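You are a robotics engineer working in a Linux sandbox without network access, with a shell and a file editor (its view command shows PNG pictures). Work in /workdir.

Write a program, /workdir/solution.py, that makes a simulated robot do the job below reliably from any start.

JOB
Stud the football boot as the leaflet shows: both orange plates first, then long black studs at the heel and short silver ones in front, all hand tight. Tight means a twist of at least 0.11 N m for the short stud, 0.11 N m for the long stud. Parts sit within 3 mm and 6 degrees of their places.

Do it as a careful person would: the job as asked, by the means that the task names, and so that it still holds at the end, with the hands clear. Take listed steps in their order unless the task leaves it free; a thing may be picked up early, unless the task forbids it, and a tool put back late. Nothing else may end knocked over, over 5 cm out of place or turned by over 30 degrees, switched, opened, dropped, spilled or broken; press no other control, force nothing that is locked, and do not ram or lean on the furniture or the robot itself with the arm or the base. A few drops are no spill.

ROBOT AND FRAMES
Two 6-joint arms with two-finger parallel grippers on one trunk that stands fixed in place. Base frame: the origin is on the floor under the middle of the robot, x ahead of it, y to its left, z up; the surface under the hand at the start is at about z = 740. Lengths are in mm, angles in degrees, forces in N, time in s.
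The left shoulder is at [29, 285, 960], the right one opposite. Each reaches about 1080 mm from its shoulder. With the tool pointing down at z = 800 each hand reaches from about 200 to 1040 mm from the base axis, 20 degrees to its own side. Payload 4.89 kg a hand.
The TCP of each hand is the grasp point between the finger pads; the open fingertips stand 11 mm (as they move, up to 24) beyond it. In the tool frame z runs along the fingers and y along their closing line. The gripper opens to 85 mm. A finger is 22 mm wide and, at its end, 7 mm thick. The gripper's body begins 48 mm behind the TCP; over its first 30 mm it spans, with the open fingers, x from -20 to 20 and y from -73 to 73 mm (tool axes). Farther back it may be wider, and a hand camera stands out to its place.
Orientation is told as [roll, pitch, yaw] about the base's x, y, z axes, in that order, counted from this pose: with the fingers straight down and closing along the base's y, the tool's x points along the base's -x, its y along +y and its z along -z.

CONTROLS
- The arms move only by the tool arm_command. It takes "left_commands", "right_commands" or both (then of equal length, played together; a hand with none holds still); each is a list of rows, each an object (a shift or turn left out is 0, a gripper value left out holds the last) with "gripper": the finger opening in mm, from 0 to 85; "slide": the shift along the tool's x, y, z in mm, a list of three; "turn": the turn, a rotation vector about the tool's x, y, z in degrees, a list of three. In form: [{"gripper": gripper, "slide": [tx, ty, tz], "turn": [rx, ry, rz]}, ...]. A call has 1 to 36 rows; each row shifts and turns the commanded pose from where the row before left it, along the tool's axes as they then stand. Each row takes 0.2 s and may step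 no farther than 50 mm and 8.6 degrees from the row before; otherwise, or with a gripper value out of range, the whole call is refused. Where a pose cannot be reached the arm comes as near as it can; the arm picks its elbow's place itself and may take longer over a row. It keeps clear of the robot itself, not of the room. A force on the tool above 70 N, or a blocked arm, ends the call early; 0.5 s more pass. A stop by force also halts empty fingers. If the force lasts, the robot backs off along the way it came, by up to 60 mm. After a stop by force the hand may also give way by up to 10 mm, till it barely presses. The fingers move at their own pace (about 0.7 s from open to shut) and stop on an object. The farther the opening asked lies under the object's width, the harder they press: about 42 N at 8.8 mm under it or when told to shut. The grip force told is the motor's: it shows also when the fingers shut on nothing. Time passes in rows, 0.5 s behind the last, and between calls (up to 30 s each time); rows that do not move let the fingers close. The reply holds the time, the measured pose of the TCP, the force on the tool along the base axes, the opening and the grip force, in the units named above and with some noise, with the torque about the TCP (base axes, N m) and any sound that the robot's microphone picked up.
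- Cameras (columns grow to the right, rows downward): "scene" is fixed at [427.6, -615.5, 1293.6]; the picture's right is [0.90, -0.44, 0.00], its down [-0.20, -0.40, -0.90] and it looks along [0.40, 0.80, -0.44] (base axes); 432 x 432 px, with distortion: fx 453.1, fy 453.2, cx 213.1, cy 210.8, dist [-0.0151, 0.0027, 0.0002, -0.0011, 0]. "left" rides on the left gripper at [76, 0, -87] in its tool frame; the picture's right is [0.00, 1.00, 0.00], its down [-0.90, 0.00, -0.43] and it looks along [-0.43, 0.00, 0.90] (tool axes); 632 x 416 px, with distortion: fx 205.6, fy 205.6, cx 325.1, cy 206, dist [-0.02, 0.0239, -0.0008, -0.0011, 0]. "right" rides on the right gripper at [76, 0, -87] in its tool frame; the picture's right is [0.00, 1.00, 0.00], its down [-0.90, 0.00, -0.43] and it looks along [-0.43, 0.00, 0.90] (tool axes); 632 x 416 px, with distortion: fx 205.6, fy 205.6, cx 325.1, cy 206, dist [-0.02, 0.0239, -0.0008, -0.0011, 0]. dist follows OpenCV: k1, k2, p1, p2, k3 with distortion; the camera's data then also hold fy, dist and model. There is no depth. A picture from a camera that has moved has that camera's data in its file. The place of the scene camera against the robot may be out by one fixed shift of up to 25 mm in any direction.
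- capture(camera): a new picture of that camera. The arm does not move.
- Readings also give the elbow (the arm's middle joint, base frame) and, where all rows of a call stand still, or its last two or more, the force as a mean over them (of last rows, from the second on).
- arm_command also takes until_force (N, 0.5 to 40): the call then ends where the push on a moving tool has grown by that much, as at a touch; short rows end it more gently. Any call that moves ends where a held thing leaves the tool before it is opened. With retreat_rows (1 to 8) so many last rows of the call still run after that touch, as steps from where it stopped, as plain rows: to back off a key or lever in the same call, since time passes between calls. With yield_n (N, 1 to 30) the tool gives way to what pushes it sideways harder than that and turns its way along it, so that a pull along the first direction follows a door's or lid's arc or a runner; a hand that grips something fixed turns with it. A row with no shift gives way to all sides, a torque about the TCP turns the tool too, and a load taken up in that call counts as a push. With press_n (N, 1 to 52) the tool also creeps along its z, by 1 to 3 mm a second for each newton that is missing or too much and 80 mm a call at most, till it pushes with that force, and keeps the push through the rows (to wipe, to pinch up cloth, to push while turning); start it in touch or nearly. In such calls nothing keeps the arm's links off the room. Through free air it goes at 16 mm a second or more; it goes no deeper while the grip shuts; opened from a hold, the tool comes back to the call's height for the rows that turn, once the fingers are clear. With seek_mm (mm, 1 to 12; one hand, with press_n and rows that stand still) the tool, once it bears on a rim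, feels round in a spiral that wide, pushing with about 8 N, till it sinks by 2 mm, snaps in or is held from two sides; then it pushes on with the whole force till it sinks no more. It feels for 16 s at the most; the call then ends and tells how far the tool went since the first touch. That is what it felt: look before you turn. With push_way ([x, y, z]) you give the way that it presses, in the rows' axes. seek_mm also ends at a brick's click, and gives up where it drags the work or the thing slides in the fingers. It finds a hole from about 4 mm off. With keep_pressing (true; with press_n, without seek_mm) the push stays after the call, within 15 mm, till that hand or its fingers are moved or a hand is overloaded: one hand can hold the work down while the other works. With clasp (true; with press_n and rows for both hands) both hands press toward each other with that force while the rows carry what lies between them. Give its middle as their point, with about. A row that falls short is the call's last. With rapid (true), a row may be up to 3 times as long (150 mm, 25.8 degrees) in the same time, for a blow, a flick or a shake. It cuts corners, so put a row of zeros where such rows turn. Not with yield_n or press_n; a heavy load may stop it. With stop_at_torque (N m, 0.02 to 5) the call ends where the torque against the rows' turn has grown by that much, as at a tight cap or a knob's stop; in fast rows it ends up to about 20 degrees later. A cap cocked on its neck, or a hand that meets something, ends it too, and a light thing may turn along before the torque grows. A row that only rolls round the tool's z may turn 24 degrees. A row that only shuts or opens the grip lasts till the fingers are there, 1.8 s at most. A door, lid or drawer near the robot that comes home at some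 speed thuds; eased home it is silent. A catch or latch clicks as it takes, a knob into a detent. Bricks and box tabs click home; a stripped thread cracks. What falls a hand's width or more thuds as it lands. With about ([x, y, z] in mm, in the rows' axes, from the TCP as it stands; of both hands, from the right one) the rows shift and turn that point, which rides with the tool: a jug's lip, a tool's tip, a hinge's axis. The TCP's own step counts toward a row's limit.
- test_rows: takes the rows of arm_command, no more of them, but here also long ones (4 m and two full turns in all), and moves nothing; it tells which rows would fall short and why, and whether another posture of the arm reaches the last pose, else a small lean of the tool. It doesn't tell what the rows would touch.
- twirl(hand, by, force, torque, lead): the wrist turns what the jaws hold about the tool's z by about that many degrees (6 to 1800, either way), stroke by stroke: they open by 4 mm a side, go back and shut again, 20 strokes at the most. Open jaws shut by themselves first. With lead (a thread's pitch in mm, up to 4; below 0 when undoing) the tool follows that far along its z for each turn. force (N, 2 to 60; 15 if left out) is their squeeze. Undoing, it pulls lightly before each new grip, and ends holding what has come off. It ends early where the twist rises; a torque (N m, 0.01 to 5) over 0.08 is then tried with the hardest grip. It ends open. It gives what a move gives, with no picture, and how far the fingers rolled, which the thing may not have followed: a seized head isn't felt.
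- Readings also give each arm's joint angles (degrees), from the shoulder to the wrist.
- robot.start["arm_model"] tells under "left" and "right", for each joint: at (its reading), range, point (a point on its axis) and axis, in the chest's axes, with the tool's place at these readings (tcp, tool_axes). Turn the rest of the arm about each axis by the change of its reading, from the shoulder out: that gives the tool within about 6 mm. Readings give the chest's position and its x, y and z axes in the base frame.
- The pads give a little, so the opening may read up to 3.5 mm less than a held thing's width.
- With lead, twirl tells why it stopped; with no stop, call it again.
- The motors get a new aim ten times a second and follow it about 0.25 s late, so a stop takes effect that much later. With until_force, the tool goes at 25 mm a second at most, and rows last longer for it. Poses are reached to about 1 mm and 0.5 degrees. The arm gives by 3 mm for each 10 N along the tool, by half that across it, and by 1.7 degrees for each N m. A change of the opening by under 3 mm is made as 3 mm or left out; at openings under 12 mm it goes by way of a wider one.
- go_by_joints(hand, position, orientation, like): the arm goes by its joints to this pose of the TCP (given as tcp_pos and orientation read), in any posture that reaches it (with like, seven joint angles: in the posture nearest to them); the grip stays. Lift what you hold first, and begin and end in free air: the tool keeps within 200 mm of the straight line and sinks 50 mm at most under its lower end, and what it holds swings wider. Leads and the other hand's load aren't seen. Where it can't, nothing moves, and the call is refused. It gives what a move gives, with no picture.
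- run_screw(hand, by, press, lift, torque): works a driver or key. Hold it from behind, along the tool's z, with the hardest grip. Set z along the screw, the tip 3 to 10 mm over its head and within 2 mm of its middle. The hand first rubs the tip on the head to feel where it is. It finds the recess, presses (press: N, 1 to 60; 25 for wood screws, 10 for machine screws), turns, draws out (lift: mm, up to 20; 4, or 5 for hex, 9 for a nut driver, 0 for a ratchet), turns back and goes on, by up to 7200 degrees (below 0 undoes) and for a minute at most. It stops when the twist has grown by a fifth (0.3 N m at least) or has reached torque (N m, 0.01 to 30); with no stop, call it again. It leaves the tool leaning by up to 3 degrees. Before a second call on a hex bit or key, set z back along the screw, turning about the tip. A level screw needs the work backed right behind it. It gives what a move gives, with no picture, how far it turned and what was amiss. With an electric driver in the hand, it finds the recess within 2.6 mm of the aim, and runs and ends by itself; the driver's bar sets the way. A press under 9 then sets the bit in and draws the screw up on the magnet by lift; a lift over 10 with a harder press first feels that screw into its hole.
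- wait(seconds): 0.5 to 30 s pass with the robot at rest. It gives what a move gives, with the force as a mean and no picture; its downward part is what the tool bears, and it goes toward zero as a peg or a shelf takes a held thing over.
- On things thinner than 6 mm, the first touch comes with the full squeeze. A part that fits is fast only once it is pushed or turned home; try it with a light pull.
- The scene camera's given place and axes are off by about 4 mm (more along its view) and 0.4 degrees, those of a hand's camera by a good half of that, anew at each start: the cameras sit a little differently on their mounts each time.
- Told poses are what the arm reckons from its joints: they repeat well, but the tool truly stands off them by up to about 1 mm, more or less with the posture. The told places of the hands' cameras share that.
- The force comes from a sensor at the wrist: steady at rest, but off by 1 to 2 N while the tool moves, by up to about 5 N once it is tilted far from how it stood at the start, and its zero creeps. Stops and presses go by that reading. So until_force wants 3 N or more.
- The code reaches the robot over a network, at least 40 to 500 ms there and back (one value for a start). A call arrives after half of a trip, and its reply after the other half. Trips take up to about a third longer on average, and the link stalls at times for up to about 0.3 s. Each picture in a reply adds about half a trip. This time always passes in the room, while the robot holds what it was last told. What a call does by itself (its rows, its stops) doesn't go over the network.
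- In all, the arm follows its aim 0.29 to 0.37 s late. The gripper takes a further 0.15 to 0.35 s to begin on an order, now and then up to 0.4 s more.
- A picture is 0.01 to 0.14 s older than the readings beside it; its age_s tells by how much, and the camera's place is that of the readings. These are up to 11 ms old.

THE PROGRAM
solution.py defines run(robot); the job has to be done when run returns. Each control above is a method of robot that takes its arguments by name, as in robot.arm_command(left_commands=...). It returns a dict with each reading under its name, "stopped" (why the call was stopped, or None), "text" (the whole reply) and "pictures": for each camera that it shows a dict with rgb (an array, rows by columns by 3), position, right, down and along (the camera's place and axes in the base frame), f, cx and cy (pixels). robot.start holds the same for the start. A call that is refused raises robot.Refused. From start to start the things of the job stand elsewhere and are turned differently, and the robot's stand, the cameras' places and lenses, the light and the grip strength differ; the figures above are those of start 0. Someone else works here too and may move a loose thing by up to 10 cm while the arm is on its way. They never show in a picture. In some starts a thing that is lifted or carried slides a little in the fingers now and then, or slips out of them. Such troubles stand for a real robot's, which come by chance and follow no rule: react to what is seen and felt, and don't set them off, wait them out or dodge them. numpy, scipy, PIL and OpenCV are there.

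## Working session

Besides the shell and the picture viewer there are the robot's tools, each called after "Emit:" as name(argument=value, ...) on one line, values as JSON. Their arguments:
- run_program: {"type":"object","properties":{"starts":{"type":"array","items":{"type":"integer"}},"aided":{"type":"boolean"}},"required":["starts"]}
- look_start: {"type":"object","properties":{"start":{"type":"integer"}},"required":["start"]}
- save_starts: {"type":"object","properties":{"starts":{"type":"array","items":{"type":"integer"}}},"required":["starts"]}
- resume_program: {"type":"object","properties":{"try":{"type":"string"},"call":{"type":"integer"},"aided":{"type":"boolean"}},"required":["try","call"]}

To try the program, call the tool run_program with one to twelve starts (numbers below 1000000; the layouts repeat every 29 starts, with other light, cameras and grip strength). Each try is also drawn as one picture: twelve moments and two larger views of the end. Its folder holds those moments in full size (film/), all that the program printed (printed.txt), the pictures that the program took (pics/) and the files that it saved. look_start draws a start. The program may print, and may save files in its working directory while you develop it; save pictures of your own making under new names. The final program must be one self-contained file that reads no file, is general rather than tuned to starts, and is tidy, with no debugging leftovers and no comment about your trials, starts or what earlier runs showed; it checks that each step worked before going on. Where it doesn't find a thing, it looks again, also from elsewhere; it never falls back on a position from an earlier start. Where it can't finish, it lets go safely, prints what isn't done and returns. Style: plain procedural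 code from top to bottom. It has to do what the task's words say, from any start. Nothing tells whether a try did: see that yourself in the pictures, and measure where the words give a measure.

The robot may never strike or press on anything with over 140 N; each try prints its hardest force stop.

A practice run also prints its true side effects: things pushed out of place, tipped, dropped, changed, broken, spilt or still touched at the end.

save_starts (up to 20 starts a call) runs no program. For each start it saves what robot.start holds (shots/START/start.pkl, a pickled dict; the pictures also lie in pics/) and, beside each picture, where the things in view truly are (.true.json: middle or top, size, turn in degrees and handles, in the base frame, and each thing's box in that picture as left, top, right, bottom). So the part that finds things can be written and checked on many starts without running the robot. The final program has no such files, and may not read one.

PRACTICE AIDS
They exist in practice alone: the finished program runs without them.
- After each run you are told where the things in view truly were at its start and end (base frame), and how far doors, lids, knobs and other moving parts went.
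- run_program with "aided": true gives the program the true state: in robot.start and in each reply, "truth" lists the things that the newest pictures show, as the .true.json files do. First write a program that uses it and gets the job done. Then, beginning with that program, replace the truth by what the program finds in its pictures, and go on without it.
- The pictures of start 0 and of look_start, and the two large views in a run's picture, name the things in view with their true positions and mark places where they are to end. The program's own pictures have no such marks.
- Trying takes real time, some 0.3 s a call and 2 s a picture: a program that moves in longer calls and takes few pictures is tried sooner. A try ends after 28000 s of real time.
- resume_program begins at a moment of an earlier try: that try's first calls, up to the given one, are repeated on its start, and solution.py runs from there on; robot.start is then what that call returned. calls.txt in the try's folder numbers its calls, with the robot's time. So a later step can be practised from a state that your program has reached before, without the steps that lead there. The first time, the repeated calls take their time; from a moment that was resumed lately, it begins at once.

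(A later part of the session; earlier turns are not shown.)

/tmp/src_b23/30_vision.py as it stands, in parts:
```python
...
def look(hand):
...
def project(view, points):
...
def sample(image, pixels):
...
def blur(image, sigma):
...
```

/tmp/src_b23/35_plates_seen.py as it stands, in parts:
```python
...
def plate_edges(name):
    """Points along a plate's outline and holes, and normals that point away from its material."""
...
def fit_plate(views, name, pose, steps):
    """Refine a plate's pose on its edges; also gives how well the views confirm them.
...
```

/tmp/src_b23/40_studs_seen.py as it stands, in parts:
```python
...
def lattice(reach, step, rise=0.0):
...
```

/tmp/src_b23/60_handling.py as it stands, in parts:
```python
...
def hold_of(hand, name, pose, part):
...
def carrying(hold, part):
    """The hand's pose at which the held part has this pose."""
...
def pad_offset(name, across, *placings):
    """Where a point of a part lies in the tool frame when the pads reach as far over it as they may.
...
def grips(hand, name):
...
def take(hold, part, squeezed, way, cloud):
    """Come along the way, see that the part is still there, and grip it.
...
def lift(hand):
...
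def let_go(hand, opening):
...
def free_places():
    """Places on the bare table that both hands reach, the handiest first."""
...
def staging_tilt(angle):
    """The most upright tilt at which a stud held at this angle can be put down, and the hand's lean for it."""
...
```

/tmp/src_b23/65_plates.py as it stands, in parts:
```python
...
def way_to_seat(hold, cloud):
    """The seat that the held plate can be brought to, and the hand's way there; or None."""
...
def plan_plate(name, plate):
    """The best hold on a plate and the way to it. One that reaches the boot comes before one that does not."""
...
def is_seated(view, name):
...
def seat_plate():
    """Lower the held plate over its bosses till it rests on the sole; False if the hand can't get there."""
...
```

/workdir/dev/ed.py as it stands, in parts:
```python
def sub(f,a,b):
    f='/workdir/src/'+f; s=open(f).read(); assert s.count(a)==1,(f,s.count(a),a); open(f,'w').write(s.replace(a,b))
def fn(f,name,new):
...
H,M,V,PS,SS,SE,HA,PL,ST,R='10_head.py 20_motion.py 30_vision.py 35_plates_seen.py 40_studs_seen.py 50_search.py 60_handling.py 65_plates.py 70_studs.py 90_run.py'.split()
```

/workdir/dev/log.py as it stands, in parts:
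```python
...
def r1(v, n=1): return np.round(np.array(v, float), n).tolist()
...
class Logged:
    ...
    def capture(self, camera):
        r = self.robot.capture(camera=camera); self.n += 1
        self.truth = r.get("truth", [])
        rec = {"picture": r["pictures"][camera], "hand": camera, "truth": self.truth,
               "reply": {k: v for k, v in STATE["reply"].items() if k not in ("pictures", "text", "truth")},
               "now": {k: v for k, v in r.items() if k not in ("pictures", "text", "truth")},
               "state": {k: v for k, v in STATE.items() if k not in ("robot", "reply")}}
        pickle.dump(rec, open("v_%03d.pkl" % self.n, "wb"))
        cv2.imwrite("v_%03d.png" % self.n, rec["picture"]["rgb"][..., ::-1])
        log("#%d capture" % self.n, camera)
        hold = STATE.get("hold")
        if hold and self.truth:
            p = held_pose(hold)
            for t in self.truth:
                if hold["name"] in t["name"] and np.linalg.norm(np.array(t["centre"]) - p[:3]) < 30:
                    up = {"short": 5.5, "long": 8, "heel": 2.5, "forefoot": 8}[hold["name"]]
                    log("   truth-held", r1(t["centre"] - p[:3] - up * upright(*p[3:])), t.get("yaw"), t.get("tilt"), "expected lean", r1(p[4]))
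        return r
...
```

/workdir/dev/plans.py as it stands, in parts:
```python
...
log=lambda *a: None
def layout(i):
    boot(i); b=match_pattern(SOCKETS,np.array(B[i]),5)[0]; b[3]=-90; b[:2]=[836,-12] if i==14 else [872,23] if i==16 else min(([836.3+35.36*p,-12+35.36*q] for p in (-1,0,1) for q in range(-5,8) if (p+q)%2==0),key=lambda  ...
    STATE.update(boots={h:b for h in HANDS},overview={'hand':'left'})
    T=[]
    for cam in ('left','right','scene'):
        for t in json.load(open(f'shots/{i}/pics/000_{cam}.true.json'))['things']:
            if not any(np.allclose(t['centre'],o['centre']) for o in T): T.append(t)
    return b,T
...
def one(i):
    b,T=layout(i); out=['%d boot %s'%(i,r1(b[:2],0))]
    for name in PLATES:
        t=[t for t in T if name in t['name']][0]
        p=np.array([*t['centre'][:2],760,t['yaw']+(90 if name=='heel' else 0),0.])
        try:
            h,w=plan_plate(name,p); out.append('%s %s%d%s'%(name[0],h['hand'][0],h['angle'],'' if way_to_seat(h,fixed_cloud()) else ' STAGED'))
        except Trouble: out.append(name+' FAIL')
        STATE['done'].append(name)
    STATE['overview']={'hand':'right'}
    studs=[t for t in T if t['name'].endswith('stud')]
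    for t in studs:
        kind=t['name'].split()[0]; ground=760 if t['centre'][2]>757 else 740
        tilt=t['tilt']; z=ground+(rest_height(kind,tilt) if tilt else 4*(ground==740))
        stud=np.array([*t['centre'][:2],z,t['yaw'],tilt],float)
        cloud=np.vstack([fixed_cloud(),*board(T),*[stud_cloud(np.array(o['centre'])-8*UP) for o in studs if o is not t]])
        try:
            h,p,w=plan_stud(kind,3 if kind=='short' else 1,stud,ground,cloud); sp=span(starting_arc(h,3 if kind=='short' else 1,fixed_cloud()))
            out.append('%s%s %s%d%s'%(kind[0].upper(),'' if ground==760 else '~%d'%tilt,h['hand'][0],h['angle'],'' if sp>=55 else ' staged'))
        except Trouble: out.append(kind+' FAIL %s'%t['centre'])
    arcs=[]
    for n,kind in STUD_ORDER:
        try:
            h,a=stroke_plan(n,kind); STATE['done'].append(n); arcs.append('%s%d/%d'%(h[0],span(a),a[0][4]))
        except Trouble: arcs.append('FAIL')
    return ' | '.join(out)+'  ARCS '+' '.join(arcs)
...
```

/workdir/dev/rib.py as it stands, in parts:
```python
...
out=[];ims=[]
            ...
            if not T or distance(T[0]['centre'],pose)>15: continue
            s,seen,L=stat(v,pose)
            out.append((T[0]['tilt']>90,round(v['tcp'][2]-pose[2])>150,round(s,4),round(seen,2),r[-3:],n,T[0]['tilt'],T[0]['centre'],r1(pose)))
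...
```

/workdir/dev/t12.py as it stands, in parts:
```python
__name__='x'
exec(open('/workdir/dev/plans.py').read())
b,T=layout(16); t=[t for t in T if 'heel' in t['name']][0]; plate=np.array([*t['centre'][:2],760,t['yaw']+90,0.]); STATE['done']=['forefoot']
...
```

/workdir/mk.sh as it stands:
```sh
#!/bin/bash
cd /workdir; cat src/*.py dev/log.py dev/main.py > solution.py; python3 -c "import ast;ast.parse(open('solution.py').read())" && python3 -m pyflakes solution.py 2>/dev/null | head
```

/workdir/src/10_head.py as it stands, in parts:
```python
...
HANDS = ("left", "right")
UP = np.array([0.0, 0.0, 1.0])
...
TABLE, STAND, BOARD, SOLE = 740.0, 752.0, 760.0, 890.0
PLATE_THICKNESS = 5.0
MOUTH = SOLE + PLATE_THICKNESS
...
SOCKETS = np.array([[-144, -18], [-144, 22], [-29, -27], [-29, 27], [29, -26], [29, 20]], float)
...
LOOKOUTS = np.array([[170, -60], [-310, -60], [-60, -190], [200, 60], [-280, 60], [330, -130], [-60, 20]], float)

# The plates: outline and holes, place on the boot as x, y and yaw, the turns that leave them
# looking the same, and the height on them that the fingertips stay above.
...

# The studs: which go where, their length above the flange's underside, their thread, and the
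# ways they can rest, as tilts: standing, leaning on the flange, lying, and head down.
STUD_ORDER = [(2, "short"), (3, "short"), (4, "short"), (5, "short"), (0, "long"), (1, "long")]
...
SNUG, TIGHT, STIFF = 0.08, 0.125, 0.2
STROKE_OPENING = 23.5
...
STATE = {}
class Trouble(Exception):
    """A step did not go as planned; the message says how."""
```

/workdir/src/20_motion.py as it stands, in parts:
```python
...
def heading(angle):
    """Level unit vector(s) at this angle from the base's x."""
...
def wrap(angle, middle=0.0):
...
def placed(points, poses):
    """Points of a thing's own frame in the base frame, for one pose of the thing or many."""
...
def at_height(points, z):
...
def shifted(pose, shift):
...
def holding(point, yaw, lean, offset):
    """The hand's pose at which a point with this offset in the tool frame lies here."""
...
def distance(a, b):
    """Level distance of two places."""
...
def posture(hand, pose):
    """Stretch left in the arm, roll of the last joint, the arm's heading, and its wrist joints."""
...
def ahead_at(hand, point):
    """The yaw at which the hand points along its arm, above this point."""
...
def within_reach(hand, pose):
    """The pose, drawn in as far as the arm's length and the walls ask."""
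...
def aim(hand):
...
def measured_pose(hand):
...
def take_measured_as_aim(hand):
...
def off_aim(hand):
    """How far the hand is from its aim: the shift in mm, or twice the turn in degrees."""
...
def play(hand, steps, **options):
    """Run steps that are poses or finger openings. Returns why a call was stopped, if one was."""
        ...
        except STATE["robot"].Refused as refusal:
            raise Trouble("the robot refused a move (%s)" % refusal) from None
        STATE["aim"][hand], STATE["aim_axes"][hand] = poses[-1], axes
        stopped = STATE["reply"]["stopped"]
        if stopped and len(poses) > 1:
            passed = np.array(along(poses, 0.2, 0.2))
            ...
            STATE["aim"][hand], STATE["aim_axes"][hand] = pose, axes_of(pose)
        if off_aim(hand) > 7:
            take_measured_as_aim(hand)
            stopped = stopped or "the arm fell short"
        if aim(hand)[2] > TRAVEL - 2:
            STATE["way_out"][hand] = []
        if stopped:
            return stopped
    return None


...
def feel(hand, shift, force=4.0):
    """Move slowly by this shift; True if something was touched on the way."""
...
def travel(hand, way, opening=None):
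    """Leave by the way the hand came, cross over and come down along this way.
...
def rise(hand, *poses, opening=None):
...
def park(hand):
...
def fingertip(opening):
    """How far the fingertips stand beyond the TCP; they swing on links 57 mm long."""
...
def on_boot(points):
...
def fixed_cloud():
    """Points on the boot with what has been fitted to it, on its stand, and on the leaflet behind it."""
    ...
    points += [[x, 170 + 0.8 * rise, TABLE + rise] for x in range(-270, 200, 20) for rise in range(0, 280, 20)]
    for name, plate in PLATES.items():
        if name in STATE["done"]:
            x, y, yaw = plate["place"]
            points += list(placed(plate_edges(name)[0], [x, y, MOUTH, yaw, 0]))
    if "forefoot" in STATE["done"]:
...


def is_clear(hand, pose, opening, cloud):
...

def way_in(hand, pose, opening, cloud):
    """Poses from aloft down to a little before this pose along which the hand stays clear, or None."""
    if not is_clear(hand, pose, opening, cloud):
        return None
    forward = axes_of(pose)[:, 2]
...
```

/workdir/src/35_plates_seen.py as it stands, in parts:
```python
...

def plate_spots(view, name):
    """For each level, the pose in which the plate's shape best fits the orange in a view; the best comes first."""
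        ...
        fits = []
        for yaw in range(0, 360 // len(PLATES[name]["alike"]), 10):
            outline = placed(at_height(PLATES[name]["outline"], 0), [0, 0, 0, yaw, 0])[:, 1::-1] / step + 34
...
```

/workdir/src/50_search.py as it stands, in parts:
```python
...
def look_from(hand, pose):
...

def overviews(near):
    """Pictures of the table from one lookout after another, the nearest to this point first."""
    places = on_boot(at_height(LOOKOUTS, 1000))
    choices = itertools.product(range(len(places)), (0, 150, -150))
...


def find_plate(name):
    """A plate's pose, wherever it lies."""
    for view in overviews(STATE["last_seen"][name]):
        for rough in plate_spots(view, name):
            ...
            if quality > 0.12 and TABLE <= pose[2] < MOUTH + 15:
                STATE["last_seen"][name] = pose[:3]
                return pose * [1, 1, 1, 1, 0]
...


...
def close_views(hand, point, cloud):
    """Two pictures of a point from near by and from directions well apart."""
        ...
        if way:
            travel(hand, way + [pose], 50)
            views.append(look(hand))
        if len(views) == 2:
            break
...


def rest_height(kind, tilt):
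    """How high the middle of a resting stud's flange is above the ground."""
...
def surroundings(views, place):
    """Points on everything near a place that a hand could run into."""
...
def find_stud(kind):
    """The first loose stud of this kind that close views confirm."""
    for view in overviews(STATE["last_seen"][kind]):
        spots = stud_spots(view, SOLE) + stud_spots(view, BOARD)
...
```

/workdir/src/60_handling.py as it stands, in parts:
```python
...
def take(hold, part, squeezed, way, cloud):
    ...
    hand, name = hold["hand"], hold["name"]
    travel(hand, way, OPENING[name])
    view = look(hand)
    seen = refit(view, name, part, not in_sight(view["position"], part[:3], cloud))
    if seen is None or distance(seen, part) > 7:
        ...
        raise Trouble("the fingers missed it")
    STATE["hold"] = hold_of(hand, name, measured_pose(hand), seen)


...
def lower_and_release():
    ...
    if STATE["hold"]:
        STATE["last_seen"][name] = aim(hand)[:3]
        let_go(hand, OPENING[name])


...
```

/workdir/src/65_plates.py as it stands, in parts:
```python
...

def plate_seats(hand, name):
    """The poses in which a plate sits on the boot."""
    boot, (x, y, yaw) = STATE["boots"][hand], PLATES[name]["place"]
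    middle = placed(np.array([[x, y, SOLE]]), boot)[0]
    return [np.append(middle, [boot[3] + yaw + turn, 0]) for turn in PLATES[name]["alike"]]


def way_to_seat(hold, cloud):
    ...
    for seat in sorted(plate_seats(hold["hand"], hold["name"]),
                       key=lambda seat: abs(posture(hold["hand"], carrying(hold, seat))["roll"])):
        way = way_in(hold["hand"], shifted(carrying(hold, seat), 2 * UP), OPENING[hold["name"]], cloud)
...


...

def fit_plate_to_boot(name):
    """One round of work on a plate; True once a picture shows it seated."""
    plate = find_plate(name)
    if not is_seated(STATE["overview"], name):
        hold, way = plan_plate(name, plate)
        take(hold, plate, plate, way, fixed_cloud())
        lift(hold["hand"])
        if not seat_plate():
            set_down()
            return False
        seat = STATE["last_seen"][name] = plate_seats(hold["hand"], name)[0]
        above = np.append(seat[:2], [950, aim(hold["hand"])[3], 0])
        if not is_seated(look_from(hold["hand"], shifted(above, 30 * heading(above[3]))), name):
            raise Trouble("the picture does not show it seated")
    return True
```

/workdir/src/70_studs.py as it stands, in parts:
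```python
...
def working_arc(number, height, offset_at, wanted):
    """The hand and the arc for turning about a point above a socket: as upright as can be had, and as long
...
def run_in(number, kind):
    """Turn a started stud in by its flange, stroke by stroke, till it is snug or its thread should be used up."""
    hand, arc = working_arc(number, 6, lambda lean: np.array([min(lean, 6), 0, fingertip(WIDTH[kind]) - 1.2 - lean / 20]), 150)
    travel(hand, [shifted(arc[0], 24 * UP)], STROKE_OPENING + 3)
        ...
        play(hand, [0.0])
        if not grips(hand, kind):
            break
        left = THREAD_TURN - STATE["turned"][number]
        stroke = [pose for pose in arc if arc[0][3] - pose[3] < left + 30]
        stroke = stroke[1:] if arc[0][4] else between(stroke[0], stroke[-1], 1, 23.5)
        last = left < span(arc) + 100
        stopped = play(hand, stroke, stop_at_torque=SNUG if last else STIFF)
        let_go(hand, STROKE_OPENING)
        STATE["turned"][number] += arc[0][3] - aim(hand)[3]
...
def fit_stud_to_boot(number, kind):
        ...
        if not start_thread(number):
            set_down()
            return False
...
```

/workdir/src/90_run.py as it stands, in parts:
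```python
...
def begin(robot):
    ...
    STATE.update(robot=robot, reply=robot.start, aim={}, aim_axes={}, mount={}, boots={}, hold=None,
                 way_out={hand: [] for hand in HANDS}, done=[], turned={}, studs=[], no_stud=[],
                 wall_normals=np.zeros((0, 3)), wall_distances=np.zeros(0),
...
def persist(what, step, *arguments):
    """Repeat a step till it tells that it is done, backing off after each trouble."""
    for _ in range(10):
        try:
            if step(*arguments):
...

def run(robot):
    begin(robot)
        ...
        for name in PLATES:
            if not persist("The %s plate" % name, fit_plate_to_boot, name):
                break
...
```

View /workdir/v/a.png

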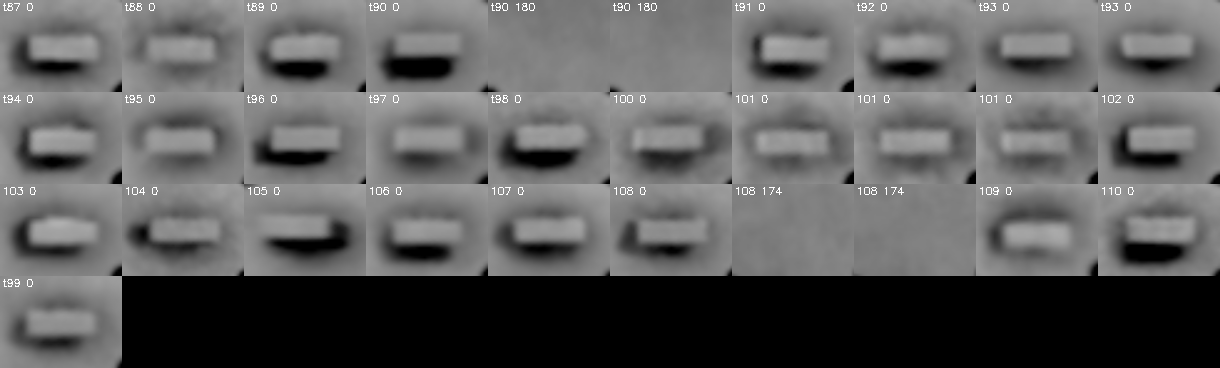

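```bash
cd /workdir; cat > /tmp/e2.py <<'EOF'
exec(open('/workdir/dev/ed.py').read())
s=open('/workdir/src/'+H).read()
a=s.index('# The plates: outline and holes'); b=s.index('# The studs: which go where')
s=s[:a]+'''# The plates' outlines and holes, about their middles.
FOREFOOT = np.array([[-45, -31.8], [-36.3, -40.5], [32.5, -38.8], [45, -26.5], [45, 24.5], [35, 34.8], [-36.3, 42.8], [-45, 34]])
HEEL = np.array([[-33, -12], [-18.5, -22], [18.5, -22], [33, -12], [33, 12], [18.5, 22], [-18.5, 22], [-33, 12]])
FOREFOOT_HOLES, HEEL_HOLES = SOCKETS[2:] + [0, 1.5], np.array([[-20, 0], [20, 0]], float)
QUARTER_TURN = np.array([[0, -1], [1, 0]])
RIB_HEIGHT, SIDE_GRIP, TIPPING_TURN = 11.0, 24.0, 105.0

# The plates in each way that they can be gripped, with the fingers closing along y on the origin:
# their shape, the height that the fingertips stay above, and their place and yaws on the boot.
PLATE_ORDER = ("forefoot", "heel")
PLATES = {
    "forefoot": {"outline": FOREFOOT, "holes": FOREFOOT_HOLES, "ledge": 5.8, "place": [0, -1.5], "yaws": [0]},
    "forefoot crosswise": {"outline": FOREFOOT @ QUARTER_TURN, "holes": FOREFOOT_HOLES @ QUARTER_TURN,
                           "ledge": 5.8, "place": [0, -1.5], "yaws": [90]},
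    "forefoot upside down": {"outline": FOREFOOT[::-1] * [1, -1] - [SIDE_GRIP, 2],
                             "holes": FOREFOOT_HOLES * [1, -1] - [SIDE_GRIP, 2], "ledge": -8.0},
    "heel": {"outline": HEEL, "holes": HEEL_HOLES, "ledge": 0.0, "place": [-144, 2], "yaws": [90, 270]},
    "heel crosswise": {"outline": HEEL @ QUARTER_TURN, "holes": HEEL_HOLES @ QUARTER_TURN,
                       "ledge": 0.0, "place": [-144, 2], "yaws": [0, 180]}}
PLATE_LEANS = (0, 8, -8, 16, -16, 24, -24)

# How wide each part is where it is gripped, and how far the fingers open for it.
WIDTH = {"forefoot": 10.0, "forefoot crosswise": 26.0, "forefoot upside down": 76.0,
         "heel": 44.0, "heel crosswise": 66.0, "short": 18.0, "long": 18.0}
OPENING = {"forefoot": 32.0, "forefoot crosswise": 46.0, "forefoot upside down": 85.0,
           "heel": 62.0, "heel crosswise": 82.0, "short": 32.0, "long": 32.0}

'''+s[b:]
open('/workdir/src/'+H,'w').write(s)

sub(M,'''    for name, plate in PLATES.items():
        if name in STATE["done"]:
            x, y, yaw = plate["place"]
            points += list(placed(plate_edges(name)[0], [x, y, MOUTH, yaw, 0]))''','''    for name in PLATE_ORDER:
        if name in STATE["done"]:
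            points += list(placed(plate_edges(name)[0], [*PLATES[name]["place"], MOUTH, PLATES[name]["yaws"][0], 0]))''')
sub(M,'''        if off_aim(hand) > 7:
            take_measured_as_aim(hand)
            stopped = stopped or "the arm fell short"
''','''        if off_aim(hand) > 20:
            stopped = stopped or "the arm fell short"
        if off_aim(hand) > 7:
            take_measured_as_aim(hand)
''')
sub(M,'''def way_in(hand, pose, opening, cloud):
    """Poses from aloft down to a little before this pose along which the hand stays clear, or None."""
    if not is_clear(hand, pose, opening, cloud):
        return None''','''def has_failed(hand, pose):
    """Whether this hand has run into trouble on its way to much the same pose."""
    return any(np.linalg.norm((pose - failed) * [1, 1, 1, 0.6, 1]) < 12 for failed in STATE["failed"][hand])


def way_in(hand, pose, opening, cloud):
    """Poses from aloft down to a little before this pose along which the hand stays clear, or None."""
    if has_failed(hand, pose) or not is_clear(hand, pose, opening, cloud):
        return None''')
sub(PS,'360 // len(PLATES[name]["alike"])','360 // len(PLATES[name]["yaws"])')
sub(PS,'''def plate_spots(view, name):''','''def shows_rib(view, plate):
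    """Whether the light and shade of its rib show in the middle of the forefoot plate."""
    points = placed(lattice(20, 1.0) + (PLATE_THICKNESS + RIB_HEIGHT / 2) * UP, plate)
    light = np.log(sample(blur(view["rgb"].sum(2), 0.7), project(view, points)) + 1).reshape(41, 41)
    return (blur(light, 1) - blur(light, 4))[4:-4, 7:-7].std() > 0.016


def plate_spots(view, name):''')

# last_seen as one place
sub(SE,'for view in overviews(STATE["last_seen"][name]):','for view in overviews():')
sub(SE,'STATE["last_seen"][name] = pose[:3]','STATE["last_seen"] = pose[:3]')
sub(SE,'for view in overviews(STATE["last_seen"][kind]):','for view in overviews():')
sub(SE,'''def overviews(near):
    """Pictures of the table from one lookout after another, the nearest to this point first."""
    places = on_boot(at_height(LOOKOUTS, 1000))''','''def overviews():
    """Pictures of the table from one lookout after another, the nearest to where the part was last seen first."""
    places, near = on_boot(at_height(LOOKOUTS, 1000)), STATE["last_seen"]''')
sub(SE,'''        if way:
            travel(hand, way + [pose], 50)
''','''        if way:
            STATE["failed"][hand].append(pose)
            travel(hand, way + [pose], 50)
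            STATE["failed"][hand].pop()
''')
sub(HA,'''    travel(hand, way, OPENING[name])
    view = look(hand)
''','''    STATE["failed"][hand].append(carrying(hold, squeezed))
    travel(hand, way, OPENING[name])
    view = look(hand)
''')
sub(HA,'''    STATE["hold"] = hold_of(hand, name, measured_pose(hand), seen)''','''    STATE["failed"][hand].pop()
    STATE["hold"] = hold_of(hand, name, measured_pose(hand), seen)''')
fn(HA,'set_down','''
def way_to_rest(hold):
    """How to put a held part down: the hand's lean, the height of the part's origin, and the hand's turns
    from its arm's heading, the best first. An upside-down plate is stood on its rear edge to tip over
    if the hand can turn that far, and otherwise laid so that a hand can come in low from the side."""
    name, angle, turns = hold["name"], hold["angle"], (0, 30, -30, 90, -90, 160, -160)
    if name == "forefoot upside down":
        if angle < -35 and not hold["reverse"]:
            return angle + TIPPING_TURN, SIDE_GRIP + 44, turns
        return angle, RIB_HEIGHT, (90, -90, 60, -60, 120, -120)
    if name in PLATES:
        return angle, 0.0, turns
    rest, lean = staging_tilt(angle)
    return lean, rest_height(name, rest), turns if lean >= angle else turns[::-1]


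def set_down():
    """Put the held part on a free place of the table, from where either hand can take it."""
    hold = STATE["hold"]
    hand, opening = hold["hand"], OPENING[hold["name"]]
    lean, height, turns = way_to_rest(hold)
    for place in free_places():
        cloud = surroundings([STATE["overview"]], place)
        for turn in turns:
            pose = holding(place + (height + 8) * UP, ahead_at(hand, place) + turn, lean, hold["offset"])
            way = is_clear(hand, pose, opening, cloud) and way_in(hand, shifted(pose, 10 * UP), opening, cloud)
            if way:
                travel(hand, [within_reach(hand, shifted(way[0], height * UP)), *way, shifted(pose, 10 * UP)])
                feel(hand, -26 * UP)
                let_go(hand, opening)
                STATE["last_seen"] = place
                rise(hand)
                return
    raise Trouble("there is no free place to put it down")
''')
sub(HA,'STATE["last_seen"][name] = aim(hand)[:3]','STATE["last_seen"] = aim(hand)[:3]')

fn(PL,'plate_seats','''
def plate_seats(hand, name):
    """The poses in which a plate sits on the boot."""
    boot = STATE["boots"][hand]
    middle = placed(at_height([PLATES[name]["place"]], SOLE), boot)[0]
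    return [np.append(middle, [boot[3] + yaw, 0]) for yaw in PLATES[name]["yaws"]]
''')
sub(PL,'key=lambda seat: abs(posture(hold["hand"], carrying(hold, seat))["roll"])):','key=lambda seat: abs(carrying(hold, seat)[3] - aim(hold["hand"])[3])):')
fn(PL,'plan_plate','''
def plate_holds(name, plate, leans, cloud):
    """The holds on a resting plate that a hand can get to: the cost, the hold, the plate's pose and the way there."""
    for hand, yaw, lean in itertools.product(HANDS, (plate[3], plate[3] + 180), leans):
        offset = pad_offset(name, 4.0 * np.sign(lean), (lean, -PLATES[name]["ledge"] - 0.8))
        pose = holding(plate[:3], wrap(yaw, ahead_at(hand, plate)), lean, offset)
        way = way_in(hand, shifted(pose, 1.5 * UP), OPENING[name], cloud)
        if way:
            cost = abs(lean - leans[0]) + 0.02 * abs(posture(hand, pose)["roll"]) + 3 * (hand != STATE["overview"]["hand"])
            yield cost, hold_of(hand, name, pose, plate), plate, way


def take_plate(choices):
    """Take and lift a plate by the cheapest of these holds."""
    if not choices:
        raise Trouble("neither hand can get at it")
    _, hold, plate, way = min(choices, key=lambda choice: choice[0])
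    log("   plan", hold, r1(plate))
    take(hold, plate, plate, way, fixed_cloud())
    lift(hold["hand"])


def holds_for_seat(name, plate):
    """The holds on an upright plate. Those that are crosswise, or that do not reach the boot, cost more."""
    cloud = fixed_cloud()
    return [(cost + extra + (0 if way_to_seat(hold, cloud) else 100), hold, part, way)
            for grip, turn, extra in ((name, 0, 0), (name + " crosswise", 90, 20))
            for cost, hold, part, way in plate_holds(grip, plate + [0, 0, 0, turn, 0], PLATE_LEANS, cloud)]


def holds_for_turning_over(plate):
    """The holds on the sides of the upside-down forefoot plate: coming in low over its front edge, or else from above."""
    name, overview = "forefoot upside down", STATE["overview"]
    views = close_views(overview["hand"], plate[:3], fixed_cloud()) + [overview]
    part, quality = fit_plate(views, name, shifted(plate, SIDE_GRIP * heading(plate[3])), [1.5, 1.5, 2, 2, 4, 4])
    log("   upside down", r1(part), r1(quality, 2))
    part, cloud = part * [1, 1, 1, 1, 0], surroundings(views, plate)
    cloud = np.vstack([fixed_cloud(), cloud[distance(cloud.T, plate) > 68]])
    low = [choice for choice in plate_holds(name, part, (-52, -44), cloud) if not choice[1]["reverse"]]
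    return low or list(plate_holds(name, part, PLATE_LEANS, fixed_cloud()))
''')
fn(PL,'fit_plate_to_boot','''
def fit_plate_to_boot(name):
    """One round of work on a plate; True once a picture shows it seated."""
    plate = find_plate(name)
    if is_seated(STATE["overview"], name):
        return True
    upright_plate = name != "forefoot" or shows_rib(STATE["overview"], plate)
    take_plate(holds_for_seat(name, plate) if upright_plate else holds_for_turning_over(plate))
    hand = STATE["hold"]["hand"]
    if not (upright_plate and seat_plate()):
        set_down()
        return False
    seat = STATE["last_seen"] = plate_seats(hand, name)[0]
    above = np.append(seat[:2], [950, aim(hand)[3], 0])
    if not is_seated(look_from(hand, shifted(above, 30 * heading(above[3]))), name):
        raise Trouble("the picture does not show it seated")
    return True
''')

sub(ST,'''    hand, arc = working_arc(number, 6, lambda lean: np.array([min(lean, 6), 0, fingertip(WIDTH[kind]) - 1.2 - lean / 20]), 150)''',
'''    hand, arc = working_arc(number, 6, lambda lean: np.array([min(lean, 6), 0, fingertip(WIDTH[kind]) - 1.2 - lean / 20]), 150)''')
sub(ST,'''        if not grips(hand, kind):
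            break
        left =''','''        if not grips(hand, kind):
            let_go(hand, STROKE_OPENING)
            break
        left =''')
sub(ST,'''        stopped = play(hand, stroke, stop_at_torque=SNUG if last else STIFF)
''','''        stopped = play(hand, stroke, stop_at_torque=SNUG if last else STIFF) or not grips(hand, kind)
''')
s=open('/workdir/src/'+R).read()
s=s.replace('done=[], turned={}, studs=[], no_stud=[],','done=[], turned={}, studs=[], no_stud=[],')
s=s.replace('''    """Repeat a step till it tells that it is done, backing off after each trouble."""
    for _ in range(10):''','''    """Repeat a step till it tells that it is done, backing off after each trouble."""
    STATE["failed"] = {hand: [] for hand in HANDS}
    for _ in range(15):''')
a=s.index('def run(robot):')
s=s[:a]+'''def do_steps():
    """Fit the plates, and once both are on, the studs."""
    studs_side, plates_side = on_boot(at_height(LOOKOUTS[:2], TABLE))
    for name in PLATE_ORDER:
        STATE["last_seen"] = plates_side
        if not persist("The %s plate" % name, fit_plate_to_boot, name):
            return
        STATE["done"].append(name)
    for number, kind in STUD_ORDER:
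        STATE["last_seen"] = studs_side
        if persist("The %s stud for socket %d" % (kind, number + 1), fit_stud_to_boot, number, kind):
            STATE["done"].append(number)


def run(robot):
    begin(robot)
    if persist("The boot", find_boot):
        do_steps()
    for hand in HANDS:
        persist("The %s hand" % hand, lambda: park(hand) or True)
    missing = ["the %s plate" % name for name in PLATE_ORDER if name not in STATE["done"]]
    missing += ["the %s stud in socket %d" % (kind, number + 1) for number, kind in STUD_ORDER if number not in STATE["done"]]
    print("Not done: %s." % ", ".join(missing) if missing else "Both plates are on and all six studs are tight.")
'''
open('/workdir/src/'+R,'w').write(s)

s=open('/workdir/dev/plans.py').read()
s=s.replace("for name in PLATES:","for name in PLATE_ORDER:").replace("h,w=plan_plate(name,p); out.append('%s %s%d%s'%(name[0],","c,h,_,w=min(holds_for_seat(name,p),key=lambda c:c[0]); out.append('%s %s%d%s'%(name[0]+'X'*('cross' in h['name']),").replace("except Trouble: out.append(name+' FAIL')","except ValueError: out.append(name+' FAIL')").replace("STATE.update(boots=","STATE.update(failed={h:[] for h in HANDS},boots=")
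open('/workdir/dev/plans.py','w').write(s)
s=open('/workdir/dev/log.py').read()
s=s.replace('''if hold["name"] in t["name"]''','''if hold["name"].split()[0] in t["name"]''').replace('''[hold["name"]]''','''[hold["name"].split()[0]]''')
open('/workdir/dev/log.py','w').write(s)
EOF
python3 /tmp/e2.py; ./mk.sh; OMP_NUM_THREADS=1 OPENBLAS_NUM_THREADS=1 python3 dev/plans.py | grep -E "FAIL|STAGED|X|f .-?[12][0-9]|h .-?[12][0-9]"; sed -i 's/s,seen,L=stat(v,pose)/s,seen,L=stat(v,pose); assert shows_rib(v,pose*[1,1,1,1,0])!=(T[0]["tilt"]>90) or v["tcp"][2]-pose[2]<150/' dev/rib.py; python3 dev/rib.py | tail -1 | cut -c1-50
```

```text
0 boot [836.0, -12.0] | f l0 | hX l0 | S r8 | S r8 | S~0 r8 | S l8 | L l0 | L l8  ARCS l328/0 l156/12 r328/0 r281/0 l328/0 l328/0
10 boot [801.0, 23.0] | f l24 | h l24 | S l0 | S r8 | S l0 | S l0 | L l0 | L l8  ARCS l328/0 l328/0 r328/0 l328/0 l328/0 l328/0
16 boot [872.0, 23.0] | f l8 | hX l0 | S l8 | S l16 | S l8 | S l16 | L l8 | L l24  ARCS l328/0 l140/18 r328/0 r140/30 l328/0 l328/0
19 boot [872.0, -47.0] | f l24 | h l0 | S r16 | S r16 | S~0 r16 | S r16 | L l8 | L l24  ARCS r281/0 r124/18 r328/0 r109/6 l328/0 l164/6
24 boot [836.0, -83.0] | f l16 | h l0 | S r0 | S r0 | S r0 | S r0 | L r16 | L r16  ARCS l328/0 r328/0 r328/0 r273/0 l328/0 l328/0
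[0.04919999837875366, 0.053199999034404755, 0.0621
```

Emit:
run_program(starts=[108,90,103,104,99,87], aided=true)

```text
start 108: the program ran to its end; ended at 1327 s after 658 calls; force stops 0; side effects: none; picture: runs/024_start108/film.png
truly, at the start (base frame, mm): forefoot plate middle [729.0, 417.0, 768.0], turned -96.0 degrees; heel plate middle [831.0, 407.0, 762.0], turned -96.0 degrees; short stud middle [656.0, -1.0, 765.0], turned -72.0 degrees; short stud middle [687.0, -96.0, 765.0], turned -72.0 degrees; short stud middle [905.0, -3.0, 750.0], turned 153.0 degrees; short stud middle [723.0, -32.0, 765.0], turned -72.0 degrees; long stud middle [672.0, -49.0, 768.0], turned -72.0 degrees; long stud middle [738.0, -80.0, 768.0], turned -72.0 degrees; stud holder middle [697.0, -41.0, 750.0], turned -72.0 degrees
truly, at the end (base frame, mm): forefoot plate middle [835.0, 129.0, 898.0], turned -90.0 degrees; heel plate middle [839.0, 274.0, 893.0], turned -90.0 degrees; short stud middle [810.0, 159.0, 900.0], turned -109.0 degrees; short stud middle [811.0, 101.0, 900.0], turned -110.0 degrees; short stud middle [857.0, 101.0, 900.0], turned -146.0 degrees; short stud middle [864.0, 159.0, 900.0], turned -109.0 degrees; long stud middle [672.0, -49.0, 768.0], turned -72.0 degrees; long stud middle [665.0, 172.0, 748.0], turned 9.0 degrees; plate rest middle [774.0, 413.0, 750.0], turned -96.0 degrees; stud holder middle [697.0, -41.0, 750.0], turned -72.0 degrees
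ff: the arm fell short.
The long stud for socket 1: the arm fell short.
Backing off: the arm fell short.
The long stud for socket 1: the arm fell short.
Backing off: the arm fell short.
The long stud for socket 2: the arm fell short.
Backing off: the arm fell short.
The long stud for socket 2: the arm fell short.
Backing off: the arm fell short.
The long stud for socket 2: the arm fell short.
Backing off: the arm fell short.
The long stud for socket 2: the arm fell short.
Backing off: the arm fell short.
The long stud for socket 2: the arm fell short.
Backing off: the arm fell short.
The long stud for socket 2: the arm fell short.
Backing off: the arm fell short.
The long stud for socket 2: the arm fell short.
Backing off: the arm fell short.
The long stud for socket 2: the arm fell short.
Backing off: the arm fell short.
The long stud for socket 2: the arm fell short.
Backing off: the arm fell short.
The long stud for socket 2: the arm fell short.
Backing off: the arm fell short.
The long stud for socket 2: the arm fell short.
Backing off: the arm fell short.
The long stud for socket 2: the arm fell short.
Backing off: the arm fell short.
The long stud for socket 2: the arm fell short.
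Backing off: the arm fell short.
The long stud for socket 2: the arm fell short.
Backing off: the arm fell short.
The long stud for socket 2: the arm fell short.
Backing off: the arm fell short.
The right hand: the arm fell short.
Backing off: the arm fell short.
The right hand: the arm fell short.
Backing off: the arm fell short.
The right hand: the arm fell short.
Backing off: the arm fell short.
The right hand: the arm fell short.
Backing off: the arm fell short.
The right hand: the arm fell short.
Backing off: the arm fell short.
The right hand: the arm fell short.
Backing off: the arm fell short.
The right hand: the arm fell short.
Backing off: the arm fell short.
The right hand: the arm fell short.
Backing off: the arm fell short.
The right hand: the arm fell short.
Backing off: the arm fell short.
The right hand: the arm fell short.
Backing off: the arm fell short.
The right hand: the arm fell short.
Backing off: the arm fell short.
The right hand: the arm fell short.
Backing off: the arm fell short.
The right hand: the arm fell short.
Backing off: the arm fell short.
The right hand: the arm fell short.
Backing off: the arm fell short.
The right hand: the arm fell short.
Backing off: the arm fell short.
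Not done: the long stud in socket 1, the long stud in socket 2.

start 90: the program ran to its end; ended at 1886 s after 840 calls; force stops 0; side effects: none; picture: runs/024_start90/film.png
truly, at the start (base frame, mm): forefoot plate middle [715.0, 213.0, 768.0], turned -64.0 degrees; heel plate middle [807.0, 259.0, 762.0], turned -64.0 degrees; short stud middle [772.0, -128.0, 765.0], turned -118.0 degrees; short stud middle [724.0, -217.0, 765.0], turned -118.0 degrees; short stud middle [819.0, -154.0, 765.0], turned -118.0 degrees; short stud middle [796.0, -198.0, 765.0], turned -118.0 degrees; long stud middle [748.0, -173.0, 768.0], turned -118.0 degrees; long stud middle [821.0, -268.0, 748.0], turned -164.0 degrees; plate rest middle [755.0, 233.0, 750.0], turned -64.0 degrees; stud holder middle [772.0, -185.0, 750.0], turned -118.0 degrees
truly, at the end (base frame, mm): forefoot plate middle [871.0, -48.0, 898.0], turned -90.0 degrees; heel plate middle [874.0, 97.0, 892.0], turned -91.0 degrees; short stud middle [846.0, -76.0, 900.0], turned -164.0 degrees; long stud middle [854.0, 97.0, 903.0], turned -148.0 degrees; long stud middle [894.0, 97.0, 903.0], turned -76.0 degrees
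The short stud in socket 3 bears 0.23 N m.
The short stud in socket 4 bears 0.13 N m.
The short stud in socket 5 bears 0.22 N m.
The short stud for socket 6: stopped in row 14 (right hand): the held thing left the tool; the commanded pose is now the measured one.
The short stud in socket 6 bears 0.15 N m.
The long stud in socket 1 bears 0.20 N m.
The long stud for socket 2: stopped in row 3 (right hand): the held thing left the tool; the commanded pose is now the measured one.
The long stud in socket 2 bears 0.18 N m.
Both plates are on and all six studs are tight.

start 103: the program ran to its end; ended at 1403 s after 612 calls; force stops 0; side effects: none; picture: runs/024_start103/film.png
truly, at the start (base frame, mm): forefoot plate middle [789.0, 261.0, 768.0], turned -82.0 degrees; heel plate middle [891.0, 276.0, 762.0], turned -82.0 degrees; short stud middle [773.0, -121.0, 765.0], turned -89.0 degrees; short stud middle [775.0, -221.0, 765.0], turned -89.0 degrees; short stud middle [827.0, -120.0, 765.0], turned -89.0 degrees; short stud middle [828.0, -170.0, 765.0], turned -89.0 degrees; long stud middle [774.0, -171.0, 768.0], turned -89.0 degrees; long stud middle [829.0, -220.0, 768.0], turned -89.0 degrees
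truly, at the end (base frame, mm): forefoot plate middle [871.0, 23.0, 898.0], turned -90.0 degrees; heel plate middle [874.0, 167.0, 892.0], turned -90.0 degrees; short stud middle [899.0, 53.0, 900.0], turned -136.0 degrees; short stud middle [892.0, -5.0, 900.0], turned -124.0 degrees; short stud middle [846.0, -5.0, 900.0], turned 177.0 degrees; short stud middle [845.0, 53.0, 900.0], turned -120.0 degrees; long stud middle [854.0, 168.0, 903.0], turned -115.0 degrees; long stud middle [894.0, 168.0, 903.0], turned -125.0 degrees
The short stud in socket 3 bears 0.20 N m.
The short stud in socket 4 bears 0.15 N m.
The short stud in socket 5 bears 0.21 N m.
The short stud in socket 6 bears 0.16 N m.
The long stud in socket 1 bears 0.21 N m.
The long stud in socket 2 bears 0.21 N m.
Both plates are on and all six studs are tight.

start 104: the program ran to its end; ended at 1482 s after 677 calls; force stops 0; side effects: none; picture: runs/024_start104/film.png
truly, at the start (base frame, mm): forefoot plate middle [707.0, 316.0, 768.0], turned -115.0 degrees; heel plate middle [800.0, 273.0, 762.0], turned -115.0 degrees; short stud middle [796.0, -55.0, 765.0], turned -117.0 degrees; short stud middle [750.0, -144.0, 765.0], turned -117.0 degrees; short stud middle [906.0, -111.0, 749.0], turned -149.0 degrees; short stud middle [821.0, -124.0, 765.0], turned -117.0 degrees; long stud middle [773.0, -99.0, 768.0], turned -117.0 degrees; long stud middle [798.0, -169.0, 768.0], turned -117.0 degrees; plate rest middle [748.0, 298.0, 750.0], turned -115.0 degrees
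truly, at the end (base frame, mm): forefoot plate middle [872.0, 23.0, 898.0], turned -90.0 degrees; heel plate middle [873.0, 168.0, 892.0], turned -90.0 degrees; short stud middle [845.0, 53.0, 900.0], turned -157.0 degrees; short stud middle [892.0, -5.0, 900.0], turned -163.0 degrees; short stud middle [846.0, -5.0, 900.0], turned -35.0 degrees; short stud middle [899.0, 53.0, 900.0], turned -165.0 degrees; long stud middle [854.0, 168.0, 903.0], turned -148.0 degrees; long stud middle [894.0, 168.0, 903.0], turned -152.0 degrees; plate rest middle [748.0, 298.0, 750.0], turned -115.0 degrees
The short stud in socket 3 bears 0.23 N m.
The short stud in socket 4 bears 0.16 N m.
The short stud in socket 5 bears 0.24 N m.
The short stud in socket 6 bears 0.17 N m.
The long stud in socket 1 bears 0.21 N m.
The long stud in socket 2 bears 0.21 N m.
Both plates are on and all six studs are tight.

start 99: the program ran to its end; ended at 1144 s after 541 calls; force stops 0; side effects: none; picture: runs/024_start99/film.png
truly, at the start (base frame, mm): forefoot plate middle [744.0, 488.0, 768.0], turned -89.0 degrees; heel plate middle [846.0, 491.0, 762.0], turned -89.0 degrees; short stud middle [853.0, -13.0, 765.0], turned -76.0 degrees; short stud middle [877.0, -110.0, 765.0], turned -76.0 degrees; short stud middle [907.0, 106.0, 750.0], turned 16.0 degrees; short stud middle [917.0, -48.0, 765.0], turned -76.0 degrees; long stud middle [865.0, -61.0, 768.0], turned -76.0 degrees; long stud middle [929.0, -97.0, 768.0], turned -76.0 degrees; plate rest middle [788.0, 490.0, 750.0], turned -89.0 degrees; stud holder middle [891.0, -55.0, 750.0], turned -76.0 degrees
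truly, at the end (base frame, mm): forefoot plate middle [836.0, 200.0, 898.0], turned -90.0 degrees; heel plate middle [838.0, 344.0, 892.0], turned -90.0 degrees; short stud middle [810.0, 229.0, 900.0], turned -116.0 degrees; short stud middle [811.0, 171.0, 900.0], turned -109.0 degrees; short stud middle [864.0, 229.0, 900.0], turned 162.0 degrees; short stud middle [857.0, 171.0, 900.0], turned -122.0 degrees; long stud middle [859.0, 344.0, 903.0], turned -99.0 degrees; long stud middle [819.0, 344.0, 903.0], turned -107.0 degrees; plate rest middle [788.0, 490.0, 750.0], turned -89.0 degrees
The short stud in socket 3 bears 0.21 N m.
The short stud in socket 4 bears 0.21 N m.
The short stud in socket 5 bears 0.22 N m.
The short stud in socket 6 bears 0.15 N m.
The long stud in socket 1 bears 0.21 N m.
The long stud in socket 2 bears 0.21 N m.
Both plates are on and all six studs are tight.

start 87: the program ran to its end; ended at 1679 s after 774 calls; force stops 0; side effects: none; picture: runs/024_start87/film.png
truly, at the start (base frame, mm): forefoot plate middle [739.0, 244.0, 768.0], turned -87.0 degrees; heel plate middle [842.0, 251.0, 762.0], turned -87.0 degrees; short stud middle [746.0, -61.0, 765.0], turned -101.0 degrees; short stud middle [727.0, -159.0, 765.0], turned -101.0 degrees; short stud middle [897.0, -141.0, 750.0], turned 120.0 degrees; short stud middle [789.0, -120.0, 765.0], turned -101.0 degrees; long stud middle [736.0, -110.0, 768.0], turned -101.0 degrees; long stud middle [779.0, -169.0, 768.0], turned -101.0 degrees; stud holder middle [763.0, -115.0, 750.0], turned -101.0 degrees; plate rest middle [784.0, 248.0, 750.0], turned -87.0 degrees
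truly, at the end (base frame, mm): forefoot plate middle [836.0, -12.0, 898.0], turned -90.0 degrees; heel plate middle [838.0, 133.0, 892.0], turned -90.0 degrees; short stud middle [864.0, 17.0, 900.0], turned -111.0 degrees; short stud middle [810.0, 17.0, 900.0], turned -143.0 degrees; short stud middle [811.0, -41.0, 900.0], turned -24.0 degrees; short stud middle [797.0, -27.0, 749.0], turned 50.0 degrees; long stud middle [819.0, 132.0, 903.0], turned -132.0 degrees; long stud middle [859.0, 132.0, 903.0], turned 20.0 degrees
The short stud for socket 3: stopped in row 8 (right hand): the held thing left the tool; the commanded pose is now the measured one.
The short stud in socket 3 bears 0.22 N m.
The short stud in socket 4 bears 0.19 N m.
The short stud for socket 5: stopped in row 14 (left hand): the held thing left the tool; the commanded pose is now the measured one.
The short stud for socket 5: neither hand can get at it.
The short stud for socket 5: neither hand can get at it.
The short stud for socket 5: neither hand can get at it.
The short stud in socket 5 bears 0.24 N m.
The short stud for socket 6: neither hand can get at it.
The short stud for socket 6: neither hand can get at it.
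The short stud for socket 6: neither hand can get at it.
The short stud for socket 6: neither hand can get at it.
The short stud for socket 6: neither hand can get at it.
The short stud for socket 6: neither hand can get at it.
The short stud for socket 6: neither hand can get at it.
The short stud for socket 6: neither hand can get at it.
The short stud for socket 6: neither hand can get at it.
The short stud for socket 6: neither hand can get at it.
The short stud for socket 6: neither hand can get at it.
The short stud for socket 6: neither hand can get at it.
The short stud for socket 6: neither hand can get at it.
The short stud for socket 6: neither hand can get at it.
The short stud for socket 6: neither hand can get at it.
The long stud in socket 1 bears 0.20 N m.
The long stud for socket 2: stopped in row 7 (left hand): the held thing left the tool; the commanded pose is now the measured one.
The long stud in socket 2 bears 0.21 N m.
Not done: the short stud in socket 6.
```

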